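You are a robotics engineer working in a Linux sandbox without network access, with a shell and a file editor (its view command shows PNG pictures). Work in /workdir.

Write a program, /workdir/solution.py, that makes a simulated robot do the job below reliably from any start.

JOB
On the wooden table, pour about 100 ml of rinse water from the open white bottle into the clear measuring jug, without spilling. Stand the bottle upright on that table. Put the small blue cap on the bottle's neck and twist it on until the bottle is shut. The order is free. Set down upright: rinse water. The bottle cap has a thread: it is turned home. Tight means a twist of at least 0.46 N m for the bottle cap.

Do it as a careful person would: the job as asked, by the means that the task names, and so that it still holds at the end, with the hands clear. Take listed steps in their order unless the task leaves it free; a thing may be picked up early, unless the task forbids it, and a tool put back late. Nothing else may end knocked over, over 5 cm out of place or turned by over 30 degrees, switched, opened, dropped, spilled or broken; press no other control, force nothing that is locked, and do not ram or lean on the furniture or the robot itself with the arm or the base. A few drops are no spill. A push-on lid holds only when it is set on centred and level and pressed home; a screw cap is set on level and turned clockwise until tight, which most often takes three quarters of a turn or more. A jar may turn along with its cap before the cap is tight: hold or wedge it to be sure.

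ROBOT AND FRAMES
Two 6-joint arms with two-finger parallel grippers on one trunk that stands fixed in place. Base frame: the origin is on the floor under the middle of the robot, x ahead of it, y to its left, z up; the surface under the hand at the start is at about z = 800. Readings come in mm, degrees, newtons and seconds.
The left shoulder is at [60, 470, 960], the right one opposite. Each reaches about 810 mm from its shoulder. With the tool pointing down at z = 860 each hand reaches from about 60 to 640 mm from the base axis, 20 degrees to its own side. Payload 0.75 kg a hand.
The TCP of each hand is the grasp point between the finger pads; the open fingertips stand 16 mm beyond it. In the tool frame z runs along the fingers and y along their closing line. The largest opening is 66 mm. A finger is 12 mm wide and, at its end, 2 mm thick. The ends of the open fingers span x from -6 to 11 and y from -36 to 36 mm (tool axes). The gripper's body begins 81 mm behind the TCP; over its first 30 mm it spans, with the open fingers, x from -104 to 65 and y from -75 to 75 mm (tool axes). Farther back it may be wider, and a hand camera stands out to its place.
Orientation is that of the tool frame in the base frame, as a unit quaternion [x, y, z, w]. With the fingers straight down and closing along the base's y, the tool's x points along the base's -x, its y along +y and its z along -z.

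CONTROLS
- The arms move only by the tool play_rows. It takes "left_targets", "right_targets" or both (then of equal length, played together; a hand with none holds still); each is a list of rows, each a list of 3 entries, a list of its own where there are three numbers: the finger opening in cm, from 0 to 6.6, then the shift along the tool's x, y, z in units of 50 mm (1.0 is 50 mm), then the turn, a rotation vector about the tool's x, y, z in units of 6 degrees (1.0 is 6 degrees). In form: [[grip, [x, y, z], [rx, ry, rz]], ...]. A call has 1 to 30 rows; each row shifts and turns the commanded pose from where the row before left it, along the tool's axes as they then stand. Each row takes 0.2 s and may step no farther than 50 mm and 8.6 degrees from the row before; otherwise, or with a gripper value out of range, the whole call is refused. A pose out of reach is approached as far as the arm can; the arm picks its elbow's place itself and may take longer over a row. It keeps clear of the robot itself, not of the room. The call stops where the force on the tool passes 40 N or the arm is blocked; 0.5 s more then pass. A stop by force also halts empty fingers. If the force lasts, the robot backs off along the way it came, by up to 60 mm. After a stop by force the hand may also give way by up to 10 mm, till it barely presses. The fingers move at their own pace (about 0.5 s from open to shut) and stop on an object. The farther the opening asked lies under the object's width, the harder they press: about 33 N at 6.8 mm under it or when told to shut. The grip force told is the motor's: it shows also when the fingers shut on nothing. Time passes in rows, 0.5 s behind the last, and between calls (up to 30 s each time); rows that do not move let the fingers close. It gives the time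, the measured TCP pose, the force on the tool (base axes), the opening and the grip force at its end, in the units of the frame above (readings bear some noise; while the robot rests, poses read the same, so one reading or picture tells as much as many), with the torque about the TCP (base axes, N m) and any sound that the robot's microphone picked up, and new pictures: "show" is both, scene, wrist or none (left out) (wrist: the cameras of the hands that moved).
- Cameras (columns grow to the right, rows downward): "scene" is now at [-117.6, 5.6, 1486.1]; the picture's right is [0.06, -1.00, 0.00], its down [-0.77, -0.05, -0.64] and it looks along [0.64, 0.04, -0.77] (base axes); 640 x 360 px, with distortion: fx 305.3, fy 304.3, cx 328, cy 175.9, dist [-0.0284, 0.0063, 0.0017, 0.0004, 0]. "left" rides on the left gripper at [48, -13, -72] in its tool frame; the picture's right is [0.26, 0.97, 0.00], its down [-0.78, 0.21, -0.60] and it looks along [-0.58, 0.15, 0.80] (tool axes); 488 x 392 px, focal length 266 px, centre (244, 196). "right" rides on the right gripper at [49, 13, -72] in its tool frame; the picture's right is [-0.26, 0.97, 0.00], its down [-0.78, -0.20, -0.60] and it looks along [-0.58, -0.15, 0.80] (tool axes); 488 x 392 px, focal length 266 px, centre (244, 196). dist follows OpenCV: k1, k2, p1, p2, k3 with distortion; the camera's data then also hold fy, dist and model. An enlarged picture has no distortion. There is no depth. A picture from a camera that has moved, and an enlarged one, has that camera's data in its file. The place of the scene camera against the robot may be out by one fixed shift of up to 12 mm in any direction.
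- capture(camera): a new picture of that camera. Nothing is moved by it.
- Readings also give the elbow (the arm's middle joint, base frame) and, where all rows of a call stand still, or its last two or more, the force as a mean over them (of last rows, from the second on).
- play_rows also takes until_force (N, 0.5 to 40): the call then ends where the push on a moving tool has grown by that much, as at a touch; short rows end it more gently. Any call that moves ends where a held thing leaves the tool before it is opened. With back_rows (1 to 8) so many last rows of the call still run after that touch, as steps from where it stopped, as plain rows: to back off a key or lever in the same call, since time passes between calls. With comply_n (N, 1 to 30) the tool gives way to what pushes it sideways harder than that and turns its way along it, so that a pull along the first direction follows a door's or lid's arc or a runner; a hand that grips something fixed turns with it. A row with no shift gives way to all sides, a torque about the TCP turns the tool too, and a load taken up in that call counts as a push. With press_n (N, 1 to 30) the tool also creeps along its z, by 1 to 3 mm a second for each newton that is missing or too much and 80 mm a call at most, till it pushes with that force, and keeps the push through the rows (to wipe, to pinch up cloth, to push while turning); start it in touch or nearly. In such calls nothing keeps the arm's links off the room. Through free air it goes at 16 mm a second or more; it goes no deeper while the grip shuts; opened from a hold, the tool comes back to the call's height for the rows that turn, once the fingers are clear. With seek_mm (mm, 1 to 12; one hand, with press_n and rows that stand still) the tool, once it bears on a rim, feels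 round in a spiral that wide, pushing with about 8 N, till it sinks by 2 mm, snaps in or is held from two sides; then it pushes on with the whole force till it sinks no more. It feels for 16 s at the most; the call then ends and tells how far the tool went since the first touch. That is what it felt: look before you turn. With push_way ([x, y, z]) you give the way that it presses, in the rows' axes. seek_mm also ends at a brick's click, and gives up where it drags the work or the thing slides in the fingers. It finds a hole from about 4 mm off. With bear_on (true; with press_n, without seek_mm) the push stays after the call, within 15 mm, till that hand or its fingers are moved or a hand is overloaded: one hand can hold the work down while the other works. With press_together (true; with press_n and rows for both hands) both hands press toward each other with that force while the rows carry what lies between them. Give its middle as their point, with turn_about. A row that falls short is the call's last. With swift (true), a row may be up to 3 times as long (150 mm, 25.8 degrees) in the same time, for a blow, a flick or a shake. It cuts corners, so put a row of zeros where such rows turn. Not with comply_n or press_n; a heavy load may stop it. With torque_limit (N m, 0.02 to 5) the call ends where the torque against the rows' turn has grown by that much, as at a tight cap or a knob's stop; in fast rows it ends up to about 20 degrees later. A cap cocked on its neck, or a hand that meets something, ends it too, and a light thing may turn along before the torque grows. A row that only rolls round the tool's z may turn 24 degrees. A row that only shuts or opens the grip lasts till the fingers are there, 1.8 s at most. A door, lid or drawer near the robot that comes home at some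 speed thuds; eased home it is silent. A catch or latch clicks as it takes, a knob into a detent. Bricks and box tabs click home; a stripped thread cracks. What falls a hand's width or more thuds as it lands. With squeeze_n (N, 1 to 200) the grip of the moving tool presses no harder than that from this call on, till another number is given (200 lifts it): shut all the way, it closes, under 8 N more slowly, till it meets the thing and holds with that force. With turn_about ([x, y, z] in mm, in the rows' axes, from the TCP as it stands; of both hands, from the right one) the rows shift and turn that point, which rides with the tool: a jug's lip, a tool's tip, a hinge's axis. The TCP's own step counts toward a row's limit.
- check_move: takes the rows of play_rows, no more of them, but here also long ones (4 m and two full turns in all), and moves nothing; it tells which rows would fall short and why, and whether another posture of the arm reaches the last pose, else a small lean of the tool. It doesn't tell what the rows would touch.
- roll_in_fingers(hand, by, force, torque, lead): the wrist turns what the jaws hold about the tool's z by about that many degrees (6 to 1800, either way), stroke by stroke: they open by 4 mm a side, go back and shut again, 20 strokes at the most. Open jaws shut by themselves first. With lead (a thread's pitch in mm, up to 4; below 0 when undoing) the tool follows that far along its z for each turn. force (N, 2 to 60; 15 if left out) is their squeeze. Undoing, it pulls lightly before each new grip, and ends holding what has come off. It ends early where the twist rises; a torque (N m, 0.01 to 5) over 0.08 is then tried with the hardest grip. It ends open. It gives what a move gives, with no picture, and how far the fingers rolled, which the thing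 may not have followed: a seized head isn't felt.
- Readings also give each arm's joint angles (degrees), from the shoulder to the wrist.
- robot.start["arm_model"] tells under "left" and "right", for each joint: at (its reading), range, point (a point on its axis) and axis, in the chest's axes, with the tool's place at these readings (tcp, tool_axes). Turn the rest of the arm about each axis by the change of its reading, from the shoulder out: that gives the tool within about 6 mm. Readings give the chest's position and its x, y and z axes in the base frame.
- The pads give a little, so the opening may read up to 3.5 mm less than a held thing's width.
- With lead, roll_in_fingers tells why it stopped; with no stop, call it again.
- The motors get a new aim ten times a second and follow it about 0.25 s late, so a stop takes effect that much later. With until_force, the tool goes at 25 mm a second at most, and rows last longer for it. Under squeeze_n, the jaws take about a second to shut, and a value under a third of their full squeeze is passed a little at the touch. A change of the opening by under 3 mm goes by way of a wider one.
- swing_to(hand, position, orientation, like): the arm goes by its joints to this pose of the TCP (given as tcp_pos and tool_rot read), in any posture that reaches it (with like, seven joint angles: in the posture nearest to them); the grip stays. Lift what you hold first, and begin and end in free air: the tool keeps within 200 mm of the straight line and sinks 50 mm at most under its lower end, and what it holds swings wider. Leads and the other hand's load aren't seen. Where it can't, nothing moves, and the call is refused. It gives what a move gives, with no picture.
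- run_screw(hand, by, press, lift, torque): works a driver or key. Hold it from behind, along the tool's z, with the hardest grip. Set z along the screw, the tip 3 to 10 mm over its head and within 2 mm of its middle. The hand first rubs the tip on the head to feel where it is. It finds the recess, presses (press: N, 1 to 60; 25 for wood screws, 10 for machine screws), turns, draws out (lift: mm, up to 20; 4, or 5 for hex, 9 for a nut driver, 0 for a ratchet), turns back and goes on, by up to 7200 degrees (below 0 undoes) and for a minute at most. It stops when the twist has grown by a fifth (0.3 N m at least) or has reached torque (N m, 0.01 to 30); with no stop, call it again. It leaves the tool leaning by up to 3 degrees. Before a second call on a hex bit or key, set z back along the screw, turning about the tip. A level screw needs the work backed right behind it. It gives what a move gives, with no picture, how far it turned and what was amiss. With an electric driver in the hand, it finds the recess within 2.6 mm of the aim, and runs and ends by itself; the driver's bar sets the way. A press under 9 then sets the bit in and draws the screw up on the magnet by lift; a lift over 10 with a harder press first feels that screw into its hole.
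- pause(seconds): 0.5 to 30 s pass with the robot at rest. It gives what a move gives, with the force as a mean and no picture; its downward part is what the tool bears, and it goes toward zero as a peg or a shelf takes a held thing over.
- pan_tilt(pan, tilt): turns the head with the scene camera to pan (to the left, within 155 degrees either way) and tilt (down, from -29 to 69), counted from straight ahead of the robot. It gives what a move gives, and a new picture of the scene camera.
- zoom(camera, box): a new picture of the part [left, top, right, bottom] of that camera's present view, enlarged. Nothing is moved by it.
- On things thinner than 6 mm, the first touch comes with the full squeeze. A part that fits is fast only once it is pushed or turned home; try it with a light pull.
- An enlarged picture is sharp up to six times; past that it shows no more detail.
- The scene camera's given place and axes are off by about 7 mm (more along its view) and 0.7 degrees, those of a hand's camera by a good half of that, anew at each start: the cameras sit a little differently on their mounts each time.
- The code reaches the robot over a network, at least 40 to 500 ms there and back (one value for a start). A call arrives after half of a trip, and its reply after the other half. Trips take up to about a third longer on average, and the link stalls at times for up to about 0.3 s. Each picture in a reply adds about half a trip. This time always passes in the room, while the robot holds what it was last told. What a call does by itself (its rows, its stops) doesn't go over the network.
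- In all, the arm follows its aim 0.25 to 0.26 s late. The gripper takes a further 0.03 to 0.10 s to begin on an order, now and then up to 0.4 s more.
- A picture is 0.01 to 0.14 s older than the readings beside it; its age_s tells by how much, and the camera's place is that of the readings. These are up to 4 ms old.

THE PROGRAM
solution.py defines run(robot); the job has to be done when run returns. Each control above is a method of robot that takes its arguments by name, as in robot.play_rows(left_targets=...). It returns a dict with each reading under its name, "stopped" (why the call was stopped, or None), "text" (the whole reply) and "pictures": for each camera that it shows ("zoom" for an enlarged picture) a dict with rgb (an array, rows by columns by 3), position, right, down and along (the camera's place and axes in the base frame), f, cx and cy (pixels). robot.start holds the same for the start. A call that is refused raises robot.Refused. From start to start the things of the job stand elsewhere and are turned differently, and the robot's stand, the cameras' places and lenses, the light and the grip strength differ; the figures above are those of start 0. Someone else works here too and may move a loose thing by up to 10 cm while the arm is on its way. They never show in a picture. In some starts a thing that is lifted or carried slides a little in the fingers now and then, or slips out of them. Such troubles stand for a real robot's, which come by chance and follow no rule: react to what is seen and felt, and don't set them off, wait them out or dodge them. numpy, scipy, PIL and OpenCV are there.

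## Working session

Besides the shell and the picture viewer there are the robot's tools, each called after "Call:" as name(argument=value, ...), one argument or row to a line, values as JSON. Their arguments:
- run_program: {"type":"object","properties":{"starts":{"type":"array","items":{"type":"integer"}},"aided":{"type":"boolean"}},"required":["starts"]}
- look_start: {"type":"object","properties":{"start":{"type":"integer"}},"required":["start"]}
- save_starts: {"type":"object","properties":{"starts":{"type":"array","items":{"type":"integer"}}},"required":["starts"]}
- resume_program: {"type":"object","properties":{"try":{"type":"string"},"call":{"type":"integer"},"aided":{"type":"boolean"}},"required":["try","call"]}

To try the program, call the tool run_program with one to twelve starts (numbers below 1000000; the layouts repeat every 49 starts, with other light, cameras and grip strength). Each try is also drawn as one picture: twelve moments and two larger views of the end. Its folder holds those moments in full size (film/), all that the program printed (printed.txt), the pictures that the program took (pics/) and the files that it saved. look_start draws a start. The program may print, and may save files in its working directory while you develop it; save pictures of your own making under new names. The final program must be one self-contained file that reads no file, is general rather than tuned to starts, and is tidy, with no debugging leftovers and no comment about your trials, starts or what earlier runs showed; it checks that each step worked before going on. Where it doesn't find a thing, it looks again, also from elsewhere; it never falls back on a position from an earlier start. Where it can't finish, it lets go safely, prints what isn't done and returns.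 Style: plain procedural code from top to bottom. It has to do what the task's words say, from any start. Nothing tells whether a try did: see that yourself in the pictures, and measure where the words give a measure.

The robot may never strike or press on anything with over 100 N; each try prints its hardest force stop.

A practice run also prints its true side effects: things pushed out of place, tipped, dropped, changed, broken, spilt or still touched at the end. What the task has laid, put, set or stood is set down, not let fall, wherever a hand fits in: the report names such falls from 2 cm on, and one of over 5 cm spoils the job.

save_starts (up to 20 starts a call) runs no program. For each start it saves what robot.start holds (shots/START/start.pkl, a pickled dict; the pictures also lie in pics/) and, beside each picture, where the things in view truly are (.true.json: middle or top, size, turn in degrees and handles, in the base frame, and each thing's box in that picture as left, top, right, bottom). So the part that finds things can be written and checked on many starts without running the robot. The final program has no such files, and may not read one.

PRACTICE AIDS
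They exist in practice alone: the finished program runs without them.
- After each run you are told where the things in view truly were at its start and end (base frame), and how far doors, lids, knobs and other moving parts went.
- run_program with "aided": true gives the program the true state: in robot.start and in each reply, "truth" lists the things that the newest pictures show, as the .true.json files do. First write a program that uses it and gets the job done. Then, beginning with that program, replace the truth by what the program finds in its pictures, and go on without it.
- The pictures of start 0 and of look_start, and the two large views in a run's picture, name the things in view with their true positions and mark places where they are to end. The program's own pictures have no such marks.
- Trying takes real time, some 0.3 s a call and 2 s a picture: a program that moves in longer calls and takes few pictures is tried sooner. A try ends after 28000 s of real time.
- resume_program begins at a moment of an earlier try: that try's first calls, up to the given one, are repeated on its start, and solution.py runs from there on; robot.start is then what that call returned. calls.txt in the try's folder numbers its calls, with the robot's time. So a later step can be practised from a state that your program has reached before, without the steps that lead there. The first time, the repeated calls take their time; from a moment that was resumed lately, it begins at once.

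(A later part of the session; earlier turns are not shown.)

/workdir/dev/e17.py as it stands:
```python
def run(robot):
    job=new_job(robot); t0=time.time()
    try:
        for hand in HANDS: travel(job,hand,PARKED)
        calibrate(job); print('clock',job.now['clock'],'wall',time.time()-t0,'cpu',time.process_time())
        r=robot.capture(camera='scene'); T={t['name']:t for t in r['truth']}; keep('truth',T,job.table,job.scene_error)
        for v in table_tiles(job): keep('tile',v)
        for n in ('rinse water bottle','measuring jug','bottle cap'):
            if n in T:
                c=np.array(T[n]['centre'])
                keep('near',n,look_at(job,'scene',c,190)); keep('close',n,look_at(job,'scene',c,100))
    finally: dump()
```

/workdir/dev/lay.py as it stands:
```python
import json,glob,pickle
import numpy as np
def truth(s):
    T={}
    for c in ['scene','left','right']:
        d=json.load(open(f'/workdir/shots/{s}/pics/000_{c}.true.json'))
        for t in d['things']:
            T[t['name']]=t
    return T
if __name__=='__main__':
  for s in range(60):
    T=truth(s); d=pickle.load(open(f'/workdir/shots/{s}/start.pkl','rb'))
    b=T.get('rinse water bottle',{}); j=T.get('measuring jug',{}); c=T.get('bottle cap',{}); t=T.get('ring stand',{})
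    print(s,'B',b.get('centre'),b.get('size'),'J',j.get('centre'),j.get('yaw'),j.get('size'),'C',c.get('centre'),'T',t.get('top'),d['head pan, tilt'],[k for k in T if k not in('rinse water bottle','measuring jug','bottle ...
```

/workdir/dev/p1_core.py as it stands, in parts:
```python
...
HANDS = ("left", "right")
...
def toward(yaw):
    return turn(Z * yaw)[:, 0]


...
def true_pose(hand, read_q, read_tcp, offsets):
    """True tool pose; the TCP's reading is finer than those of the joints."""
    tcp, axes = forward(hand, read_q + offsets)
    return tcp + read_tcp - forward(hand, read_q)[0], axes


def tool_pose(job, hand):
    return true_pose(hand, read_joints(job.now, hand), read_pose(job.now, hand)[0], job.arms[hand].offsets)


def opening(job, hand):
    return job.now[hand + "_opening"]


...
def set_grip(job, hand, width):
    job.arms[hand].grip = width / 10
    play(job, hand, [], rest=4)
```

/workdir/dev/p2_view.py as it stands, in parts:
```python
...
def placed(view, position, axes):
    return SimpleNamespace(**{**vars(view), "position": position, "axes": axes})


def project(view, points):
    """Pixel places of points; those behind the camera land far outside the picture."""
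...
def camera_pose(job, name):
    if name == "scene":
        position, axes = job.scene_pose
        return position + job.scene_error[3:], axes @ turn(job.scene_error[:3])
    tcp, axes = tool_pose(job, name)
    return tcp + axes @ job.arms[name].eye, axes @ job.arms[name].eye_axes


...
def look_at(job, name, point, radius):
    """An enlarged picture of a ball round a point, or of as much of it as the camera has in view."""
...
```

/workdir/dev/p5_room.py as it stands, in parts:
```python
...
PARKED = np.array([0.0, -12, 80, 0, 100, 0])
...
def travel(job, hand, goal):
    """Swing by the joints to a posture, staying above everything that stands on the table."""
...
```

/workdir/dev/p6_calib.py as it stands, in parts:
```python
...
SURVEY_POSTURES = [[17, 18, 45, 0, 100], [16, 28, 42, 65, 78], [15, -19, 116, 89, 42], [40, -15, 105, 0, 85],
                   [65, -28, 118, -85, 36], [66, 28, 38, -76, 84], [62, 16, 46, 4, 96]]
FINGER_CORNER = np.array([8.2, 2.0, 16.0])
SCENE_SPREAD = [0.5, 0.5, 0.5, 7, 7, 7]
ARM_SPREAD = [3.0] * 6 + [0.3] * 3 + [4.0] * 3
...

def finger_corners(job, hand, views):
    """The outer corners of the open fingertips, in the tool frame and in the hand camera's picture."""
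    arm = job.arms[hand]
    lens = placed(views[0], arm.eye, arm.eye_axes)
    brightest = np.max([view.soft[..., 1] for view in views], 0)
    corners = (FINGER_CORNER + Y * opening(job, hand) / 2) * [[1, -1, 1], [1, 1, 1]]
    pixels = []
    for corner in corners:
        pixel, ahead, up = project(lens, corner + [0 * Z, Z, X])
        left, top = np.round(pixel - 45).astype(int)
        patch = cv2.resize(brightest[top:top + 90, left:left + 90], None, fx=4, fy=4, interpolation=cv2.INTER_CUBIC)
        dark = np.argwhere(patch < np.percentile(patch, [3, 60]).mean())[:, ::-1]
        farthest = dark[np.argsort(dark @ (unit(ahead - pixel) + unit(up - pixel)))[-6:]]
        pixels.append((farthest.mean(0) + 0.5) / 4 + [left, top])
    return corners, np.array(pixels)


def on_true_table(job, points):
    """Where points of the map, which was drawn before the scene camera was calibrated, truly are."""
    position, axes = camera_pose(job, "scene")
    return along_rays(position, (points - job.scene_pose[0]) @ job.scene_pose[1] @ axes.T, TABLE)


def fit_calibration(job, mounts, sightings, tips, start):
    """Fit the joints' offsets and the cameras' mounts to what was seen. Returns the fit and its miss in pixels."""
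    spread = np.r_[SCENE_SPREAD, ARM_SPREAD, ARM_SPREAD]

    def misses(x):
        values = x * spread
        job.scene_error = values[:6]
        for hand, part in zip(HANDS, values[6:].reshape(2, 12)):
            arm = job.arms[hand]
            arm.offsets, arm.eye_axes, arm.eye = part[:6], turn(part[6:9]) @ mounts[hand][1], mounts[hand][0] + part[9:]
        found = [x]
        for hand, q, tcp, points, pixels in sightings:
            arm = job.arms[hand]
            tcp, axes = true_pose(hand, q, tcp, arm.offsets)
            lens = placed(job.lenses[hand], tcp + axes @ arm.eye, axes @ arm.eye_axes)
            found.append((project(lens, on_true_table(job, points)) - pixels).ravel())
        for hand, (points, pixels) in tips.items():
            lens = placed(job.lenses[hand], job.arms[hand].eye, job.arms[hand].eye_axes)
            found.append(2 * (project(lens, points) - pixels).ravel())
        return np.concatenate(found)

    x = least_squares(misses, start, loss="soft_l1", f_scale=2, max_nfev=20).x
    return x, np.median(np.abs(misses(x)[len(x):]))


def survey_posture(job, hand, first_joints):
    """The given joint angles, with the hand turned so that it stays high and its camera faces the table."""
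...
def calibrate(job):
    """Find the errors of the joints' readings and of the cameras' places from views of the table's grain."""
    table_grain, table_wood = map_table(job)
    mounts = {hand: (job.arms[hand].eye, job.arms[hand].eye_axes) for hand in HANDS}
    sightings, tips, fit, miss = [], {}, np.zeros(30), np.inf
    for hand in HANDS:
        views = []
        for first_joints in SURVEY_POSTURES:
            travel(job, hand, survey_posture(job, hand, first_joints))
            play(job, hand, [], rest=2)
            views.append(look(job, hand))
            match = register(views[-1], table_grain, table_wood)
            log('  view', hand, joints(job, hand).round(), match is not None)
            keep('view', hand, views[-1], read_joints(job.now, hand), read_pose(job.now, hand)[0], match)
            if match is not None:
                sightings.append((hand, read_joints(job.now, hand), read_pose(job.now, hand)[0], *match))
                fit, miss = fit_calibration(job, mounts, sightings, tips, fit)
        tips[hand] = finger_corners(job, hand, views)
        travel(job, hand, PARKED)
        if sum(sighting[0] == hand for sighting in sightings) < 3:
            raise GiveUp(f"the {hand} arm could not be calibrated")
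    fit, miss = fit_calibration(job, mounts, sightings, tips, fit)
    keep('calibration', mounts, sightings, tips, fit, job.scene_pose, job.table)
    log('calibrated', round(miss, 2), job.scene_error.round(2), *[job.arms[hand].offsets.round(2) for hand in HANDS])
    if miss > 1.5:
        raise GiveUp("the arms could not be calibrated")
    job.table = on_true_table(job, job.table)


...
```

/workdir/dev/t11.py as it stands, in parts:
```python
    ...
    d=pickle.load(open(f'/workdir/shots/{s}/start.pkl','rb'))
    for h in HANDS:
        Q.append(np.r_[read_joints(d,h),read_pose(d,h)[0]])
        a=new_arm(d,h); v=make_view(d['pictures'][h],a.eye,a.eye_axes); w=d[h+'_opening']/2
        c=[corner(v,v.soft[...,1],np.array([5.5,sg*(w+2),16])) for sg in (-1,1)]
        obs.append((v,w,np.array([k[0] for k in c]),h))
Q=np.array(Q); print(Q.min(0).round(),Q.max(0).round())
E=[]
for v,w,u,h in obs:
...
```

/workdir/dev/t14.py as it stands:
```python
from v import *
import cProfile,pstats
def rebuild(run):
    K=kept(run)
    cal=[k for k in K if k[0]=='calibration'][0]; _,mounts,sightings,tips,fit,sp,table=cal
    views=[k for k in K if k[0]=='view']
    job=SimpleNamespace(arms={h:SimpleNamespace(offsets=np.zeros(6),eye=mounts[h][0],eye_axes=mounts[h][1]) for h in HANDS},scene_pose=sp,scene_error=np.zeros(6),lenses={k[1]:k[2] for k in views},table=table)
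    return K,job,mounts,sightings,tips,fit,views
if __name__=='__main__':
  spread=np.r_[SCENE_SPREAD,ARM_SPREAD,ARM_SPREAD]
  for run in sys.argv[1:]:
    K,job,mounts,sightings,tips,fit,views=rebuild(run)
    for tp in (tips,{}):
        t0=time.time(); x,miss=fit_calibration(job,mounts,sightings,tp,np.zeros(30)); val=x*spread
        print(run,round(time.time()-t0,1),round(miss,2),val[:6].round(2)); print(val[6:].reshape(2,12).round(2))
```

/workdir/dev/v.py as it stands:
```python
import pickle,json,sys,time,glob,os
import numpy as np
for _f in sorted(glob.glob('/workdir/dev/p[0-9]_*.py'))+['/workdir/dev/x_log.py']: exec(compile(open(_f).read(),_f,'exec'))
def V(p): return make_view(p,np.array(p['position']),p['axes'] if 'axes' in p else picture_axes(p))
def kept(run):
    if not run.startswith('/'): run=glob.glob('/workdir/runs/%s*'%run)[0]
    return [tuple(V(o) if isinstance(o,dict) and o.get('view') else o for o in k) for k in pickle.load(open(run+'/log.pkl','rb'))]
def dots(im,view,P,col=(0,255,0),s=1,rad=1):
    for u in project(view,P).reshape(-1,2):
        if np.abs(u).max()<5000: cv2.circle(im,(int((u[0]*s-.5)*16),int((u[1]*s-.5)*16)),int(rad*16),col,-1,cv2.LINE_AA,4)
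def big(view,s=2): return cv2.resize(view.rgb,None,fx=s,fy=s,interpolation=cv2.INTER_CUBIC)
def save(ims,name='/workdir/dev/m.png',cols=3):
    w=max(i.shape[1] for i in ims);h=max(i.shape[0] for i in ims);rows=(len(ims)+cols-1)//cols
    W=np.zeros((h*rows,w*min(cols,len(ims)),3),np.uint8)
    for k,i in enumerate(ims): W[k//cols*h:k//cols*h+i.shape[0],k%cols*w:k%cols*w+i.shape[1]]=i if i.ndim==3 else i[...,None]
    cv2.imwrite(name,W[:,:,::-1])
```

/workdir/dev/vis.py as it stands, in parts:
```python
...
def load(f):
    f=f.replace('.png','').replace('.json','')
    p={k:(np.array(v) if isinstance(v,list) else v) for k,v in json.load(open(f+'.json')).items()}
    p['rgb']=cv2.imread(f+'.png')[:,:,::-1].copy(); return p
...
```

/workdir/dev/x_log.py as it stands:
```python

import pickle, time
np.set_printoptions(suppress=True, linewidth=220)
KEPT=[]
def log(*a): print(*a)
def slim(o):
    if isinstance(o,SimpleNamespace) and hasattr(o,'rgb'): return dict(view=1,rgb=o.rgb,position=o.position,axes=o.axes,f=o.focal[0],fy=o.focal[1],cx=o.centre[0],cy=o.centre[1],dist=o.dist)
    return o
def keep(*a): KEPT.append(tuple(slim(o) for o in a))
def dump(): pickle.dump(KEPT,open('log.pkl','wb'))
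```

View /workdir/dev/m.png

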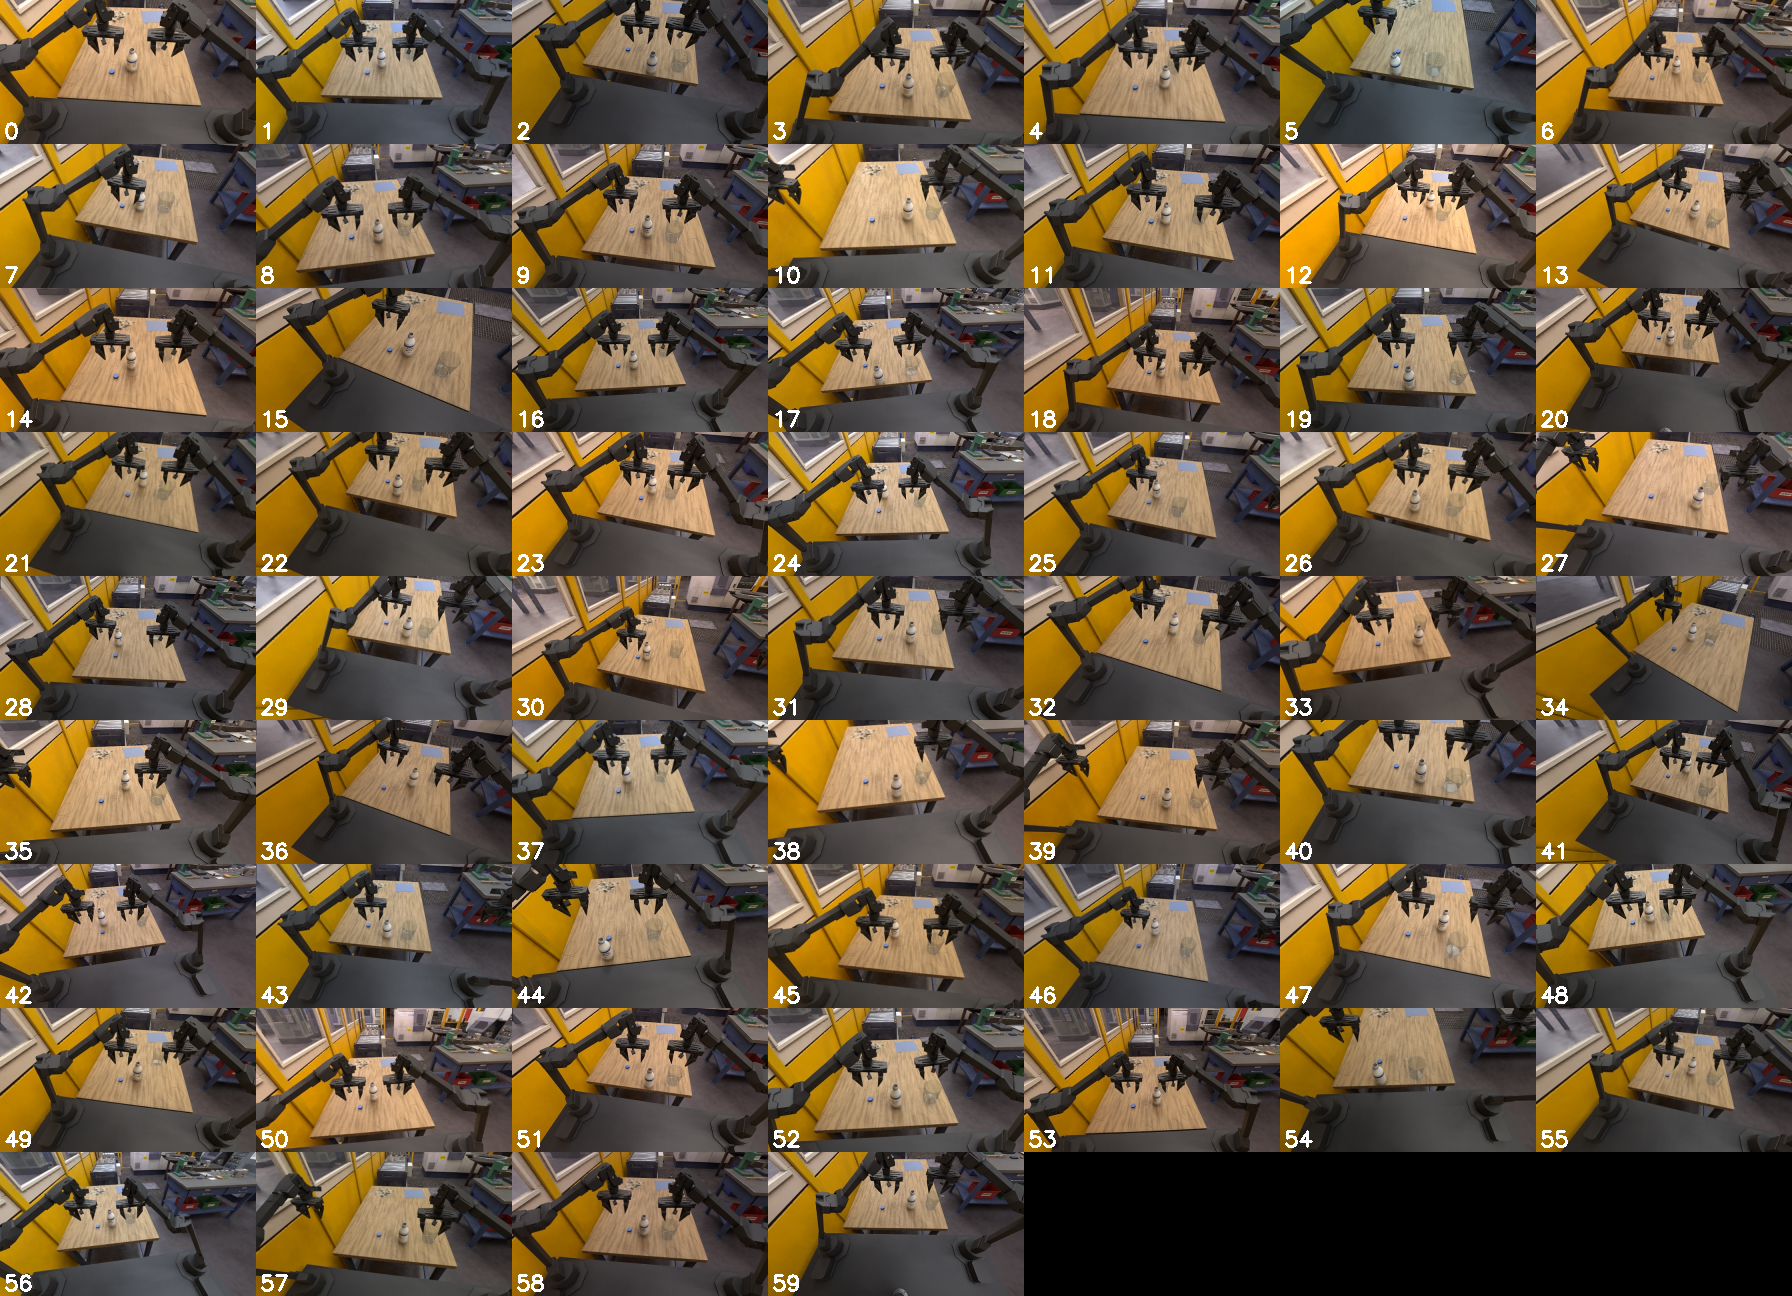

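```bash
cd /workdir && python - <<'E'
s=open('dev/p6_calib.py').read()
s=s.replace('''                fit, miss = fit_calibration(job, mounts, sightings, tips, fit)
        tips''','''                if len(views) in (1, 3):
                    fit, miss = fit_calibration(job, mounts, sightings, tips, fit, 4)
        tips''').replace('tips, start):','tips, start, rounds):').replace('max_nfev=20','max_nfev=rounds').replace('''    fit, miss = fit_calibration(job, mounts, sightings, tips, fit)
    keep''','''    fit, miss = fit_calibration(job, mounts, sightings, tips, fit, 15)
    keep''')
open('dev/p6_calib.py','w').write(s)
s=open('dev/e17.py').read()
s=s.replace('''    finally''','''        for h in HANDS:
            travel(job,h,survey_posture(job,h,SURVEY_POSTURES[3]))
            for w in (66,30):
                set_grip(job,h,w); tcp,ax=tool_pose(job,h)
                keep('fingers',h,opening(job,h),look_at(job,h,tcp+ax@[5,0,5],42),tcp,ax)
            travel(job,h,PARKED)
    finally''')
open('dev/e17.py','w').write(s)
E
sed -i 's/tp,np.zeros(30))/tp,np.zeros(30),15)/' dev/t14.py
cat dev/p1_core.py dev/p2_view.py dev/p3_shapes.py dev/p5_room.py dev/p6_calib.py dev/x_log.py dev/e17.py > solution.py && python -c "import ast;ast.parse(open('solution.py').read())"
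```

```text
(no output)
```

Call:
run_program(
  starts=[5,12,24,34,36,44,46,19],
  aided=true,
)

```text
start 5: the program ran to its end; ended at 218 s after 77 calls; force stops 0; side effects: none; picture: runs/029_start5/film.png
truly, at the start (base frame, mm): rinse water bottle middle [285.0, 194.0, 894.0], turned -157.0 degrees; measuring jug middle [344.0, -47.0, 872.0], turned 59.0 degrees; ring stand top [900.0, 100.0, 800.0], turned -90.0 degrees; bottle cap middle [470.0, 230.0, 808.0], turned -90.0 degrees
truly, at the end (base frame, mm): rinse water bottle middle [285.0, 194.0, 894.0], turned -157.0 degrees; measuring jug middle [344.0, -47.0, 872.0], turned 59.0 degrees; ring stand top [900.0, 100.0, 800.0], turned -90.0 degrees; bottle cap middle [470.0, 230.0, 808.0], turned -90.0 degrees
  view left [ 17.  19.  44.  -0. 100. -84.] True
  view left [16. 28. 42. 65. 78. 86.] True
  view left [ 15. -20. 117.  89.  42.  54.] True
  view left [ 40. -15. 105.  -0.  85.  -5.] True
  view left [  65.  -29.  118.  -85.   36. -125.] True
  view left [  66.   29.   38.  -76.   84. -125.] True
  view left [62. 17. 45.  4. 97. 85.] True
  view right [ 17.  19.  44.  -0. 100. -85.] True
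  view right [16. 28. 41. 65. 78. 86.] True
  view right [ 15. -20. 118.  89.  42.  74.] True
  view right [ 40. -14. 105.   0.  85. -14.] True
  view right [ 65. -29. 118. -85.  37. -95.] True
  view right [  66.   28.   39.  -76.   83. -104.] True
  view right [62. 16. 45.  4. 96. 55.] True
calibrated 0.2 [  0.15   0.51   0.   -12.47  -0.55   8.7 ] [-0.32 -0.18  0.18 -0.38  0.87  3.34] [ 0.1  -0.1  -0.04  0.89 -0.73 -4.3 ]
clock 189.1 wall 354.7849555015564 cpu 83.240103011

start 12: the program ran to its end; ended at 212 s after 77 calls; force stops 0; side effects: none; picture: runs/029_start12/film.png
truly, at the start (base frame, mm): rinse water bottle middle [626.0, -32.0, 894.0], turned 175.0 degrees; measuring jug middle [498.0, -166.0, 872.0], turned -87.0 degrees; ring stand top [850.0, 50.0, 800.0], turned -90.0 degrees; bottle cap middle [420.0, 180.0, 808.0], turned -90.0 degrees
truly, at the end (base frame, mm): rinse water bottle middle [626.0, -32.0, 894.0], turned 175.0 degrees; measuring jug middle [498.0, -166.0, 872.0], turned -87.0 degrees; ring stand top [850.0, 50.0, 800.0], turned -90.0 degrees
  view left [  17.   18.   45.   -1.  100. -104.] True
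  view left [16. 28. 41. 65. 78. 94.] True
  view left [ 15. -20. 116.  89.  43.  65.] True
  view left [ 41. -15. 105.  -1.  84.  -5.] True
  view left [  64.  -28.  118.  -86.   36. -104.] True
  view left [  67.   27.   39.  -76.   84. -125.] True
  view left [62. 17. 45.  4. 97. 75.] True
  view right [ 17.  18.  45.  -1. 100. -94.] True
  view right [16. 28. 42. 65. 78. 95.] True
  view right [ 15. -20. 116.  89.  43.  75.] True
  view right [ 40. -15. 105.  -0.  84. -15.] True
  view right [ 66. -29. 118. -86.  36. -94.] True
  view right [  66.   29.   38.  -75.   84. -115.] True
  view right [62. 16. 46.  4. 97. 65.] True
calibrated 0.26 [ 0.83  0.12  0.19 -2.83  3.61 12.64] [ 0.66  0.18 -0.54  0.02 -0.86 -0.13] [-0.51 -0.15  0.22 -0.73  1.81 -2.81]
clock 184.3 wall 329.51278424263 cpu 76.073713402

start 24: the program ran to its end; ended at 221 s after 78 calls; force stops 0; side effects: none; picture: runs/029_start24/film.png
truly, at the start (base frame, mm): rinse water bottle middle [672.0, 144.0, 894.0], turned -173.0 degrees; measuring jug middle [545.0, -217.0, 872.0], turned -120.0 degrees; ring stand top [900.0, 50.0, 800.0], turned -90.0 degrees; bottle cap middle [470.0, 180.0, 808.0], turned -90.0 degrees
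truly, at the end (base frame, mm): rinse water bottle middle [672.0, 144.0, 894.0], turned -173.0 degrees; measuring jug middle [545.0, -217.0, 872.0], turned -120.0 degrees; ring stand top [900.0, 50.0, 800.0], turned -90.0 degrees
  view left [ 17.  18.  45.  -0. 100. -84.] True
  view left [16. 28. 42. 65. 78. 85.] True
  view left [ 15. -19. 116.  89.  42.  65.] True
  view left [ 40. -15. 105.  -0.  85.  -5.] True
  view left [  64.  -27.  118.  -85.   36. -105.] True
  view left [  67.   28.   38.  -76.   84. -115.] True
  view left [62. 16. 46.  4. 96. 65.] True
  view right [ 17.  18.  45.  -0. 100. -85.] True
  view right [16. 29. 41. 65. 79. 86.] True
  view right [ 15. -20. 117.  88.  43.  65.] True
  view right [ 40. -14. 105.   0.  84.  -6.] True
  view right [  65.  -29.  118.  -86.   36. -104.] True
  view right [  66.   29.   37.  -75.   84. -116.] True
  view right [62. 16. 46.  4. 96. 65.] True
calibrated 0.25 [-0.2   0.08  0.57 -6.88 -1.9  15.51] [-2.79 -0.83  0.47  7.89 -1.26  0.67] [ 0.08  0.01  0.   -0.84 -0.82  2.56]
clock 190.7 wall 339.47622561454773 cpu 77.201160755

start 34: the program ran to its end; ended at 211 s after 79 calls; force stops 0; side effects: none; picture: runs/029_start34/film.png
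truly, at the start (base frame, mm): rinse water bottle middle [639.0, 313.0, 894.0], turned 39.0 degrees; measuring jug middle [698.0, 129.0, 872.0], turned -53.0 degrees; ring stand top [850.0, 250.0, 800.0], turned -90.0 degrees; bottle cap middle [420.0, 380.0, 808.0], turned -90.0 degrees
truly, at the end (base frame, mm): rinse water bottle middle [639.0, 313.0, 894.0], turned 39.0 degrees; measuring jug middle [698.0, 129.0, 872.0], turned -53.0 degrees; ring stand top [850.0, 250.0, 800.0], turned -90.0 degrees; bottle cap middle [420.0, 380.0, 808.0], turned -90.0 degrees
  view left [  18.   19.   44.   -1.  100. -114.] True
  view left [16. 28. 42. 65. 78. 95.] True
  view left [ 15. -20. 117.  89.  42.  55.] True
  view left [ 41. -14. 105.  -0.  85.   5.] True
  view left [  65.  -29.  118.  -85.   36. -126.] True
  view left [  66.   29.   39.  -76.   83. -145.] True
  view left [62. 17. 44.  4. 97. 95.] True
  view right [ 17.  18.  45.  -0. 100. -95.] True
  view right [16. 28. 41. 64. 78. 96.] True
  view right [ 15. -20. 117.  89.  42.  85.] True
  view right [ 40. -14. 106.   1.  85. -26.] True
  view right [ 66. -28. 118. -86.  36. -75.] True
  view right [ 66.  29.  39. -76.  83. -95.] True
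  view right [62. 16. 46.  4. 96. 25.] True
calibrated 0.24 [  0.19  -0.24   1.1  -17.86   3.48   8.8 ] [-0.59 -0.06 -0.05  2.78 -0.27 -0.16] [-0.94 -0.09  0.07  1.94  1.31 -2.95]
clock 181.6 wall 309.21111536026 cpu 73.840170264

start 36: the program ran to its end; ended at 211 s after 79 calls; force stops 0; side effects: none; picture: runs/029_start36/film.png
truly, at the start (base frame, mm): rinse water bottle middle [562.0, 52.0, 894.0], turned 135.0 degrees; measuring jug middle [689.0, -139.0, 872.0], turned 142.0 degrees; ring stand top [850.0, 150.0, 800.0], turned -90.0 degrees; bottle cap middle [420.0, 280.0, 808.0], turned -90.0 degrees
truly, at the end (base frame, mm): rinse water bottle middle [562.0, 52.0, 894.0], turned 135.0 degrees; measuring jug middle [689.0, -139.0, 872.0], turned 142.0 degrees; ring stand top [850.0, 150.0, 800.0], turned -90.0 degrees; bottle cap middle [420.0, 280.0, 808.0], turned -90.0 degrees
  view left [  17.   18.   45.   -0.  100. -105.] True
  view left [16. 28. 42. 65. 78. 95.] True
  view left [ 15. -19. 116.  89.  43.  55.] True
  view left [ 40. -15. 105.  -0.  84.   5.] True
  view left [  65.  -29.  118.  -86.   36. -124.] True
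  view left [  66.   29.   39.  -76.   84. -135.] True
  view left [62. 16. 45.  4. 96. 95.] True
  view right [ 18.  19.  45.  -1. 100. -94.] True
  view right [16. 28. 42. 65. 78. 95.] True
  view right [ 15. -20. 116.  89.  43.  85.] True
  view right [ 40. -14. 105.   0.  84. -25.] True
  view right [ 65. -29. 118. -86.  36. -85.] True
  view right [  66.   29.   38.  -76.   84. -105.] True
  view right [62. 16. 46.  4. 96. 45.] True
calibrated 0.28 [ 0.11  0.04 -0.26 -1.94 -0.69 10.37] [ 0.12 -0.27  0.27 -1.6   0.85 -0.57] [ 0.93 -0.04 -0.01 -1.25 -1.    1.44]
clock 182.4 wall 318.61668062210083 cpu 77.506786732

start 44: the program ran to its end; ended at 227 s after 77 calls; force stops 0; side effects: none; picture: runs/029_start44/film.png
truly, at the start (base frame, mm): rinse water bottle middle [270.0, 174.0, 894.0], turned -86.0 degrees; measuring jug middle [399.0, -179.0, 872.0], turned -88.0 degrees; ring stand top [850.0, 50.0, 800.0], turned -90.0 degrees; bottle cap middle [420.0, 180.0, 808.0], turned -90.0 degrees
truly, at the end (base frame, mm): rinse water bottle middle [270.0, 174.0, 894.0], turned -86.0 degrees; measuring jug middle [399.0, -179.0, 872.0], turned -88.0 degrees; ring stand top [850.0, 50.0, 800.0], turned -90.0 degrees
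  view left [  18.   18.   46.   -0.   99. -104.] True
  view left [16. 28. 42. 65. 78. 95.] True
  view left [ 15. -19. 116.  89.  42.  65.] True
  view left [ 40. -15. 105.  -0.  85.  -5.] True
  view left [  66.  -29.  118.  -86.   37. -114.] True
  view left [  66.   29.   38.  -75.   83. -126.] True
  view left [62. 17. 44.  4. 97. 85.] True
  view right [ 17.  18.  45.  -0. 100. -94.] True
  view right [16. 28. 42. 65. 78. 95.] True
  view right [ 14. -19. 116.  90.  43.  74.] True
  view right [ 41. -15. 105.  -1.  83. -15.] True
  view right [ 65. -29. 118. -85.  36. -95.] True
  view right [  66.   30.   37.  -76.   84. -106.] True
  view right [62. 16. 46.  3. 96. 56.] True
calibrated 0.22 [ 0.63  1.13  0.73 -5.01  0.   -0.78] [ 0.57  0.22 -0.38 -1.5  -0.56  0.89] [-0.43  0.27 -0.69  1.08  0.64  3.48]
clock 196.0 wall 359.16577982902527 cpu 78.600594762

start 46: the program ran to its end; ended at 229 s after 79 calls; force stops 0; side effects: none; picture: runs/029_start46/film.png
truly, at the start (base frame, mm): rinse water bottle middle [617.0, 166.0, 894.0], turned 89.0 degrees; measuring jug middle [433.0, -148.0, 872.0], turned -22.0 degrees; ring stand top [850.0, 150.0, 800.0], turned -90.0 degrees; bottle cap middle [420.0, 280.0, 808.0], turned -90.0 degrees
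truly, at the end (base frame, mm): rinse water bottle middle [617.0, 166.0, 894.0], turned 89.0 degrees; measuring jug middle [433.0, -148.0, 872.0], turned -22.0 degrees; ring stand top [850.0, 150.0, 800.0], turned -90.0 degrees; bottle cap middle [420.0, 280.0, 808.0], turned -90.0 degrees
  view left [  18.   19.   44.   -1.  100. -104.] True
  view left [16. 27. 44. 65. 77. 95.] True
  view left [ 15. -20. 116.  90.  43.  54.] True
  view left [ 40. -15. 105.  -1.  84.   6.] True
  view left [  65.  -29.  118.  -86.   37. -124.] True
  view left [  66.   30.   37.  -75.   84. -136.] True
  view left [62. 15. 47.  4. 96. 85.] True
  view right [ 17.  19.  44.   0. 100. -95.] True
  view right [16. 28. 41. 64. 78. 96.] True
  view right [ 15. -20. 118.  89.  42.  84.] True
  view right [ 40. -14. 105.   0.  85. -25.] True
  view right [ 66. -29. 118. -85.  37. -86.] True
  view right [  66.   29.   39.  -76.   83. -105.] True
  view right [62. 16. 45.  4. 96. 45.] True
calibrated 0.3 [-0.31  0.07  0.77 -9.64 -0.05 15.59] [ 0.79  0.27 -0.58 -1.1  -1.5  -0.36] [ 0.93  0.3  -0.35 -3.8   0.53 -0.36]
clock 194.5 wall 329.4090151786804 cpu 75.975564461

start 19: the program ran to its end; ended at 223 s after 76 calls; force stops 0; side effects: none; picture: runs/029_start19/film.png
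truly, at the start (base frame, mm): rinse water bottle middle [341.0, 59.0, 894.0], turned 61.0 degrees; measuring jug middle [405.0, -296.0, 872.0], turned -110.0 degrees; ring stand top [950.0, 50.0, 800.0], turned -90.0 degrees; bottle cap middle [520.0, 180.0, 808.0], turned -90.0 degrees
truly, at the end (base frame, mm): rinse water bottle middle [341.0, 59.0, 894.0], turned 61.0 degrees; measuring jug middle [405.0, -296.0, 872.0], turned -110.0 degrees; ring stand top [950.0, 50.0, 800.0], turned -90.0 degrees
  view left [ 17.  19.  45.  -1. 101. -74.] True
  view left [16. 29. 41. 65. 78. 76.] True
  view left [ 14. -21. 117.  90.  42.  54.] True
  view left [ 41. -15. 105.  -1.  83.  -4.] True
  view left [  64.  -28.  118.  -86.   36. -114.] True
  view left [  67.   28.   38.  -76.   84. -115.] True
  view left [62. 16. 46.  4. 96. 65.] True
  view right [ 18.  19.  45.  -1. 100. -74.] True
  view right [16. 29. 41. 65. 78. 75.] True
  view right [ 15. -20. 117.  89.  42.  54.] True
  view right [ 40. -15. 105.  -1.  84.  -4.] True
  view right [  65.  -29.  117.  -85.   36. -105.] True
  view right [  66.   29.   38.  -76.   84. -106.] True
  view right [62. 16. 46.  4. 97. 66.] True
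calibrated 0.2 [-0.44 -0.16  0.59 -9.01  1.72  2.42] [-0.34 -0.38  0.43  1.62 -0.65 -2.47] [-0.19  0.18 -0.41  0.1   1.07 -1.12]
clock 192.9 wall 338.8949911594391 cpu 84.265747171
```

```bash
cd /workdir/dev
cat > t16.py <<'E'
from t14 import *
from lay import truth
spread=np.r_[SCENE_SPREAD,ARM_SPREAD,ARM_SPREAD]
out={}
for run in sorted(glob.glob('/workdir/runs/02[89]_*')):
    K,job,mounts,sightings,tips,fit,views=rebuild(run)
    x,miss=fit_calibration(job,mounts,sightings,{},fit,10)
    out[run]=x; val=x*spread; print(run[-10:],round(miss,2),val[:6].round(1),val[6:].reshape(2,12)[:,[1,2,9,10,11]].round(1).ravel(),flush=True)
    for h in HANDS:
        a=job.arms[h]; lens=placed(job.lenses[h],a.eye,a.eye_axes); pts,px=tips[h]
        r=least_squares(lambda y:(project(lens,pts+[y[0],y[2],y[1]])-px).ravel(),[0,0,0]); print('      tip dx dz dy',r.x.round(1),r.fun.round(1))
pickle.dump(out,open('notips.pkl','wb'))
print((np.mean(list(out.values()),0)*spread).round(2)); print((np.std(list(out.values()),0)*spread).round(2))
E
python t16.py
```

```text
028_start0 0.21 [-0.5 -0.7 -0.5 -2.9 -8.3 15.9] [ 0.3 -0.5 -7.8  2.7  2.6  0.4 -0.5 -7.5 -0.7  1.6]
      tip dx dz dy [-0.2  3.1 -0.3] [-0.2  0.6  0.2 -0.7]
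      tip dx dz dy [-3.1  6.5 -0.9] [-0. -0.  0.  0.]
028_start2 0.2 [ 0.7 -0.1 -0.7 13.4 -1.2 -1.4] [ 0.3 -0.3  2.6  1.8 -6.2  0.6 -0.7  0.1  4.2 -2.5]
      tip dx dz dy [-2.6  4.  -0.3] [-0.1  0.4  0.1 -0.5]
      tip dx dz dy [-3.1  4.4 -0.8] [ 0.   0.1 -0.  -0.1]
29_start12 0.18 [0.8 0.1 0.2 3.4 3.5 8.1] [ 0.4 -0.7  1.7  2.6  3.8 -0.   0.1 -2.7  4.7  1.8]
      tip dx dz dy [-1.8  4.7  0.2] [ 0.  -0.1 -0.   0.1]
      tip dx dz dy [-1.8  5.2 -0.8] [ 0.  0. -0. -0.]
29_start19 0.19 [-0.4 -0.1  0.6 -4.4  1.8 -1.2] [-0.3  0.3  1.4 -1.1 -7.8  0.3 -0.5  1.2 -2.  -1.9]
      tip dx dz dy [-1.9  3.9  0.4] [-0.1  0.5  0.1 -0.6]
      tip dx dz dy [-1.1  3.4  0.1] [-0.1 -0.3  0.1  0.3]
29_start24 0.22 [-0.2  0.1  0.6 -1.9 -1.9 11.9] [-0.7  0.3  3.  -1.3  3.6  0.1 -0.1 -1.3  1.2  4.6]
      tip dx dz dy [-2.7  3.5  1. ] [ 0. -0. -0.  0.]
      tip dx dz dy [-1.2  2.8 -0.7] [-0. -0.  0.  0.]
29_start34 0.2 [  0.2  -0.2   1.1 -12.9   3.6   5.4] [ 0.1 -0.2 -2.4  3.9  2.6  0.  -0.   1.3 -3.4  0.2]
      tip dx dz dy [-1.9  3.6 -0.1] [-0.1  0.3  0.1 -0.3]
      tip dx dz dy [-1.3  3.8 -1.2] [-0.1 -0.3  0.1  0.3]
29_start36 0.16 [ 0.1  0.  -0.2  5.6  0.2  4.8] [-0.   0.1 -4.1  0.6  3.8  0.2 -0.2 -4.6 -4.   7.1]
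      tip dx dz dy [-2.4  5.7  0.5] [-0.   0.1  0.  -0.1]
      tip dx dz dy [-3.2  6.  -0.5] [ 0.1  0.2 -0.  -0.2]
29_start44 0.17 [ 0.6  1.   0.7 -0.5 -0.4 -4.2] [ 0.4 -0.5 -0.4 -1.6  1.2  0.4 -0.8 -1.5 -1.9 -3.4]
      tip dx dz dy [-0.1  2.9 -0.1] [ 0.1 -0.5 -0.1  0.6]
      tip dx dz dy [-2.5  4.2 -0.3] [-0.2 -0.9  0.2  0.8]
29_start46 0.26 [-0.3  0.   0.8 -2.3  0.1  9.8] [ 0.5 -0.8  3.9 -1.2 -1.7  0.5 -0.5  1.9  3.2 -0.2]
      tip dx dz dy [-2.3  5.4 -0.4] [ 0. -0. -0.  0.]
      tip dx dz dy [-4.   6.3  0.1] [-0.1 -0.3  0.1  0.3]
029_start5 0.15 [ 0.1  0.5  0.  -5.8 -0.2  3.6] [ 0.  -0.   8.7 -0.1 -4.3  0.1 -0.2 -3.2  0.2 -0.6]
      tip dx dz dy [-2.5  5.2  1.5] [-0.1  0.5  0.1 -0.5]
      tip dx dz dy [-1.8  4.5 -0.8] [-0.  -0.1  0.   0.1]
[ 0.09  0.08  0.27 -0.82 -0.28  5.29 -0.27  0.09 -0.23  0.76 -0.45  0.04  0.01 -0.04 -0.    0.67  0.62 -0.25  0.35  0.26 -0.35 -1.2  -0.2   0.67 -0.05  0.06  0.   -1.63  0.14  0.66]
[0.45 0.43 0.56 6.73 3.18 6.04 0.95 0.34 0.37 2.7  1.1  1.43 0.32 0.16 0.02 4.37 1.88 4.2  1.07 0.19 0.27 2.56 1.45 3.33 0.27 0.19 0.03 2.81 2.94 3.07]
```

```bash
cd /workdir/dev && cat > t17.py <<'E'
from t14 import *
spread=np.r_[SCENE_SPREAD,ARM_SPREAD,ARM_SPREAD]
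out=pickle.load(open('notips.pkl','rb')); ims=[]
for run in ['/workdir/runs/029_start12','/workdir/runs/029_start5']:
    K,job,mounts,sightings,tips,fit,views=rebuild(run)
    fit_calibration(job,mounts,sightings,{},out[run],1)
    for k in K:
        if k[0]=='fingers' and (k[1]=='left')==run.endswith('12'):
            _,h,w,v,tcp,ax=k; a=job.arms[h]; v=placed(v,a.eye,a.eye_axes); im=big(v,2); print(v.size,v.focal,w)
            for s in (1,-1):
                dots(im,v,[[8.2,s*w/2,16],[8.2,s*(w/2+2),16],[-3.5,s*w/2,16],[11,s*w/2,0],[-6,s*w/2,0]],s=2,rad=2)
            ims.append(im)
save(ims,cols=2)
E
python t17.py
```

```text
[488 392] [423.6 423.6] 65.7
[488 392] [423.6 423.6] 30.1
[488 392] [428.1 428.1] 65.9
[488 392] [428.1 428.1] 30.0
```

View /workdir/dev/m.png

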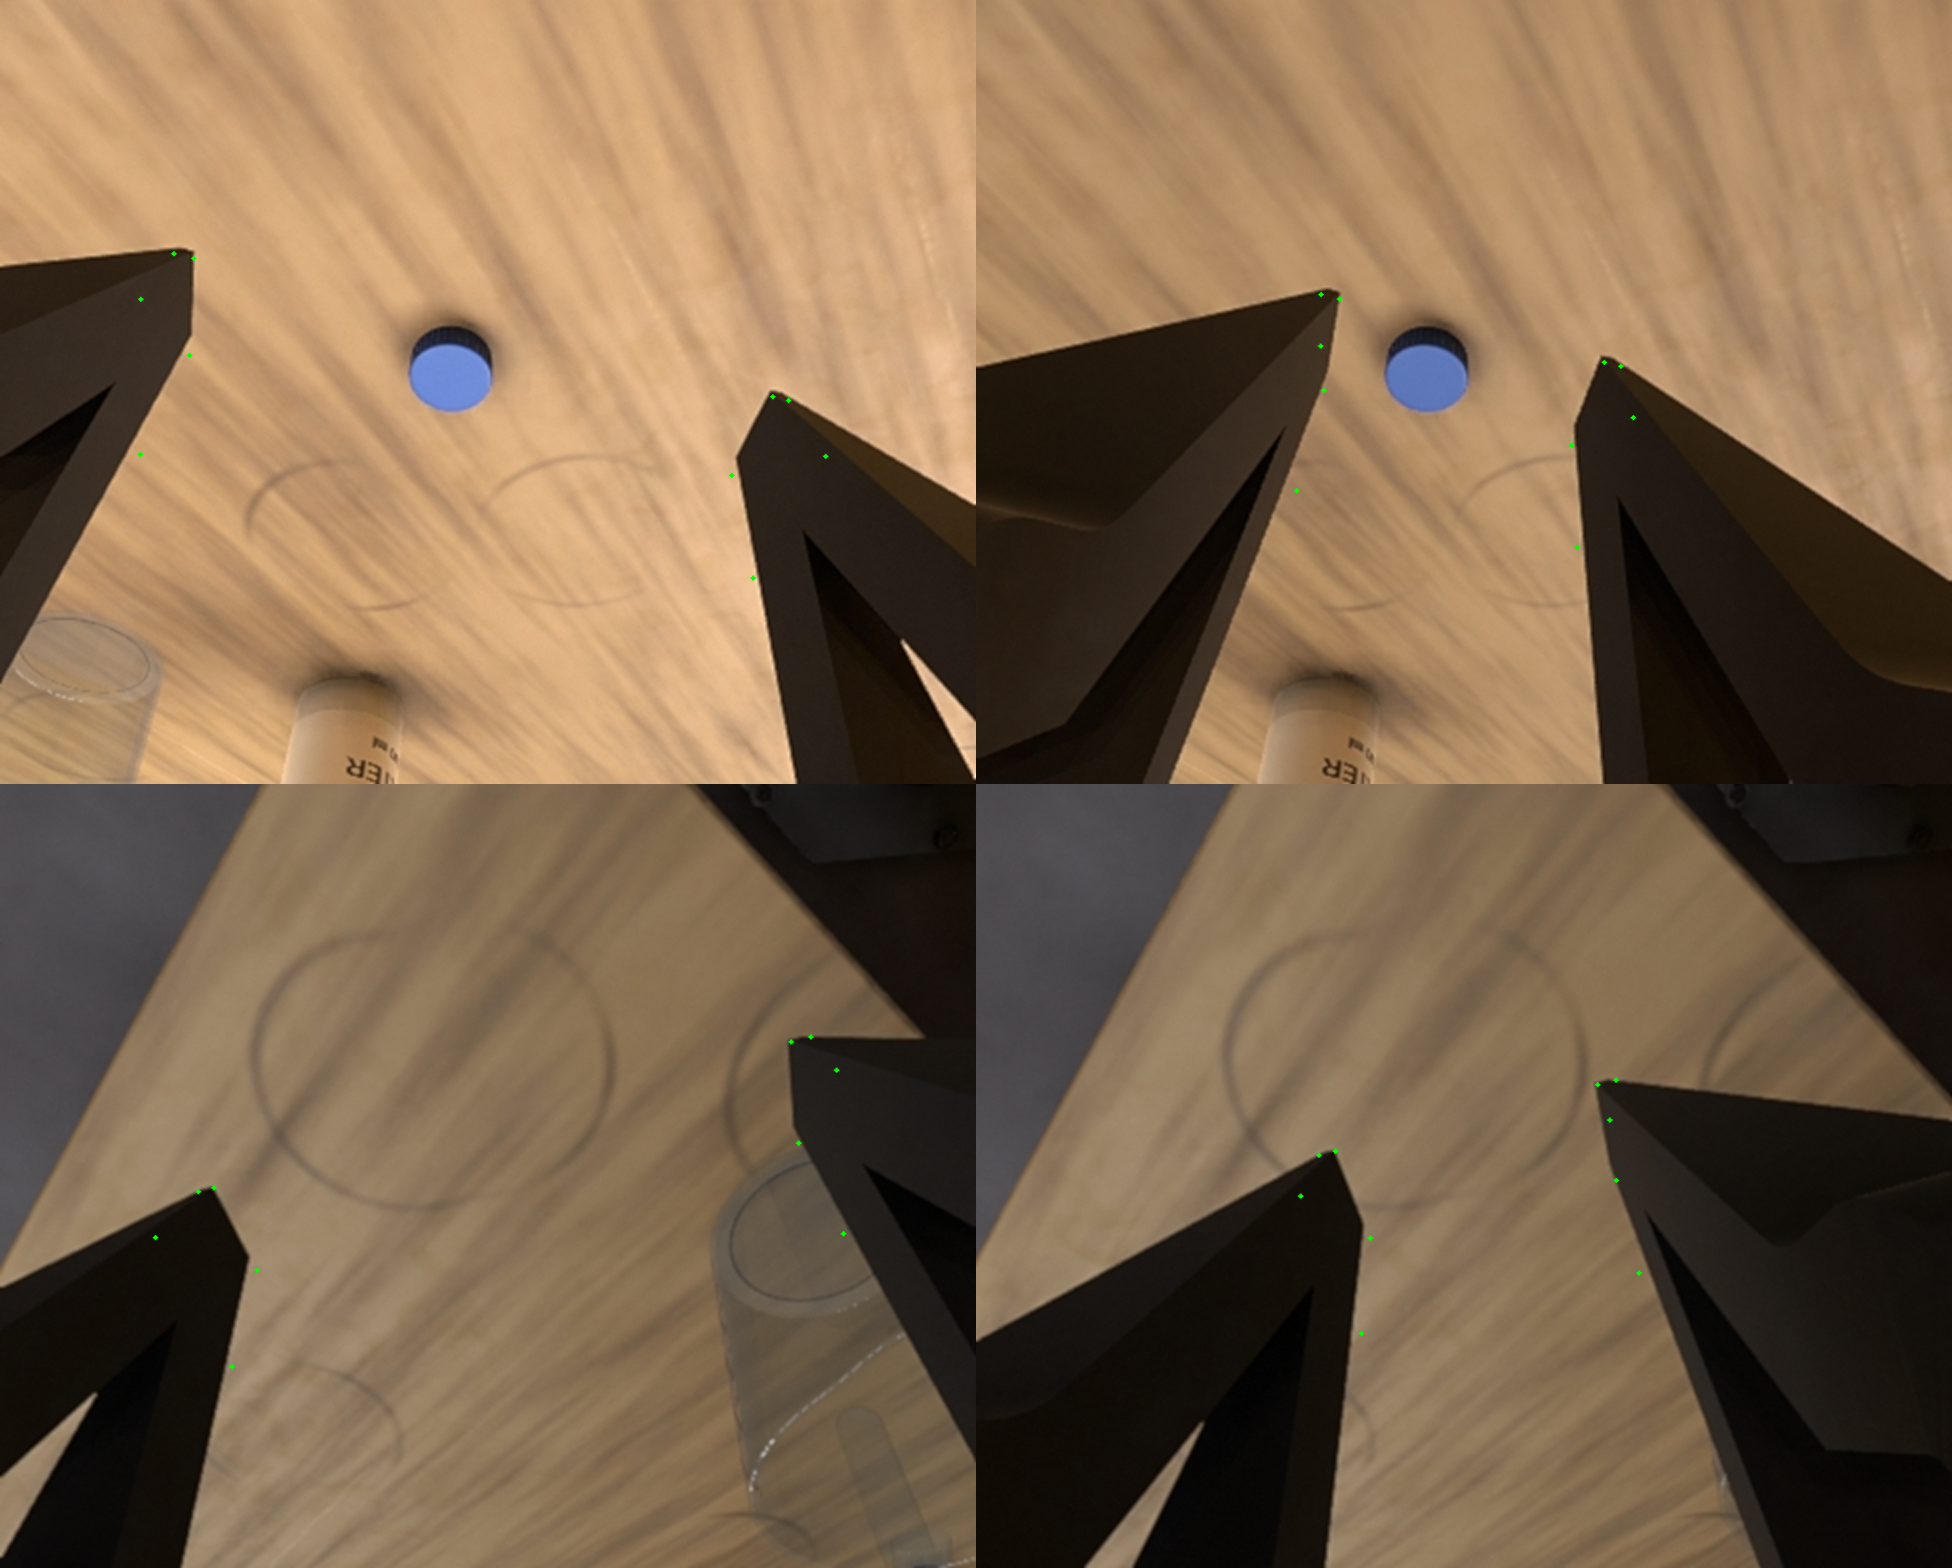

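```bash
cd /workdir/dev && python - <<'E'
import re
s=open('p6_calib.py').read()
a=s.index('def finger_corners'); b=s.index('def on_true_table')
s=s[:a]+s[b:]
s=s.replace('FINGER_CORNER = np.array([8.2, 2.0, 16.0])\n','')
a=s.index('        for hand, (points, pixels) in tips.items():'); b=s.index('        return np.concatenate(found)')
s=s[:a]+s[b:]
s=s.replace('sightings, tips, fit, miss = [], {}, np.zeros(30), np.inf','sightings, fit = [], np.zeros(30)').replace('sightings, tips, ','sightings, ').replace("        tips[hand] = finger_corners(job, hand, views)\n","")
open('p6_calib.py','w').write(s)
E
cat > t18.py <<'E'
from t14 import *
from lay import truth
NOT=pickle.load(open('/workdir/dev/notips.pkl','rb'))
RUNS=sorted(NOT)
def load(run):
    K,job,mounts,sightings,tips,fit,views=rebuild(run)
    fit_calibration(job,mounts,sightings,NOT[run],1)
    pos,ax=camera_pose(job,'scene'); s=int(run.split('start')[1]); T=truth(s)
    D=SimpleNamespace(job=job,s=s,tiles=[placed(k[1],pos,ax) for k in K if k[0]=='tile'],
        near={k[1]:placed(k[2],pos,ax) for k in K if k[0]=='near'},close={k[1]:placed(k[2],pos,ax) for k in K if k[0]=='close'},hand=[])
    for k in views:
        a=job.arms[k[1]]; tcp,axes=true_pose(k[1],k[3],k[4],a.offsets); D.hand.append(placed(k[2],tcp+axes@a.eye,axes@a.eye_axes))
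    D.jug=np.r_[T['measuring jug']['centre'][:2],800.]-12.5*toward(T['measuring jug']['yaw']); D.bottle=np.r_[T['rinse water bottle']['centre'][:2],800.]
    D.cap=np.r_[np.array(T['ring stand']['top'][:2])+[-430,130],800.]; D.jugyaw=T['measuring jug']['yaw']
    return D
def bl(v,g=900): return np.clip((v.blue-np.median(v.blue))*g+100,0,255).astype(np.uint8)
if __name__=='__main__':
    ims=[]
    for run in RUNS:
        D=load(run); print(D.s,len(D.tiles),D.job.table.min(0),D.job.table.max(0))
        v=D.near['measuring jug']; ims+=[v.rgb[:,120:520],bl(v,1500)[:,120:520]]
    save(ims,cols=4)
E
python t18.py
```

```text
0 4 [ 206. -408.  800.] [1268.  494.  800.]
2 4 [ 284. -308.  800.] [1268.  594.  800.]
12 4 [ 180. -410.  800.] [1268.  476.  800.]
19 4 [ 308. -428.  800.] [1268.  496.  800.]
24 4 [ 248. -480.  800.] [1268.  492.  800.]
34 4 [ 202. -218.  800.] [1268.  664.  800.]
36 4 [ 192. -306.  800.] [1268.  594.  800.]
44 4 [ 190. -390.  800.] [1268.  518.  800.]
46 4 [ 204. -316.  800.] [1268.  584.  800.]
5 4 [ 248. -340.  800.] [1268.  560.  800.]
```

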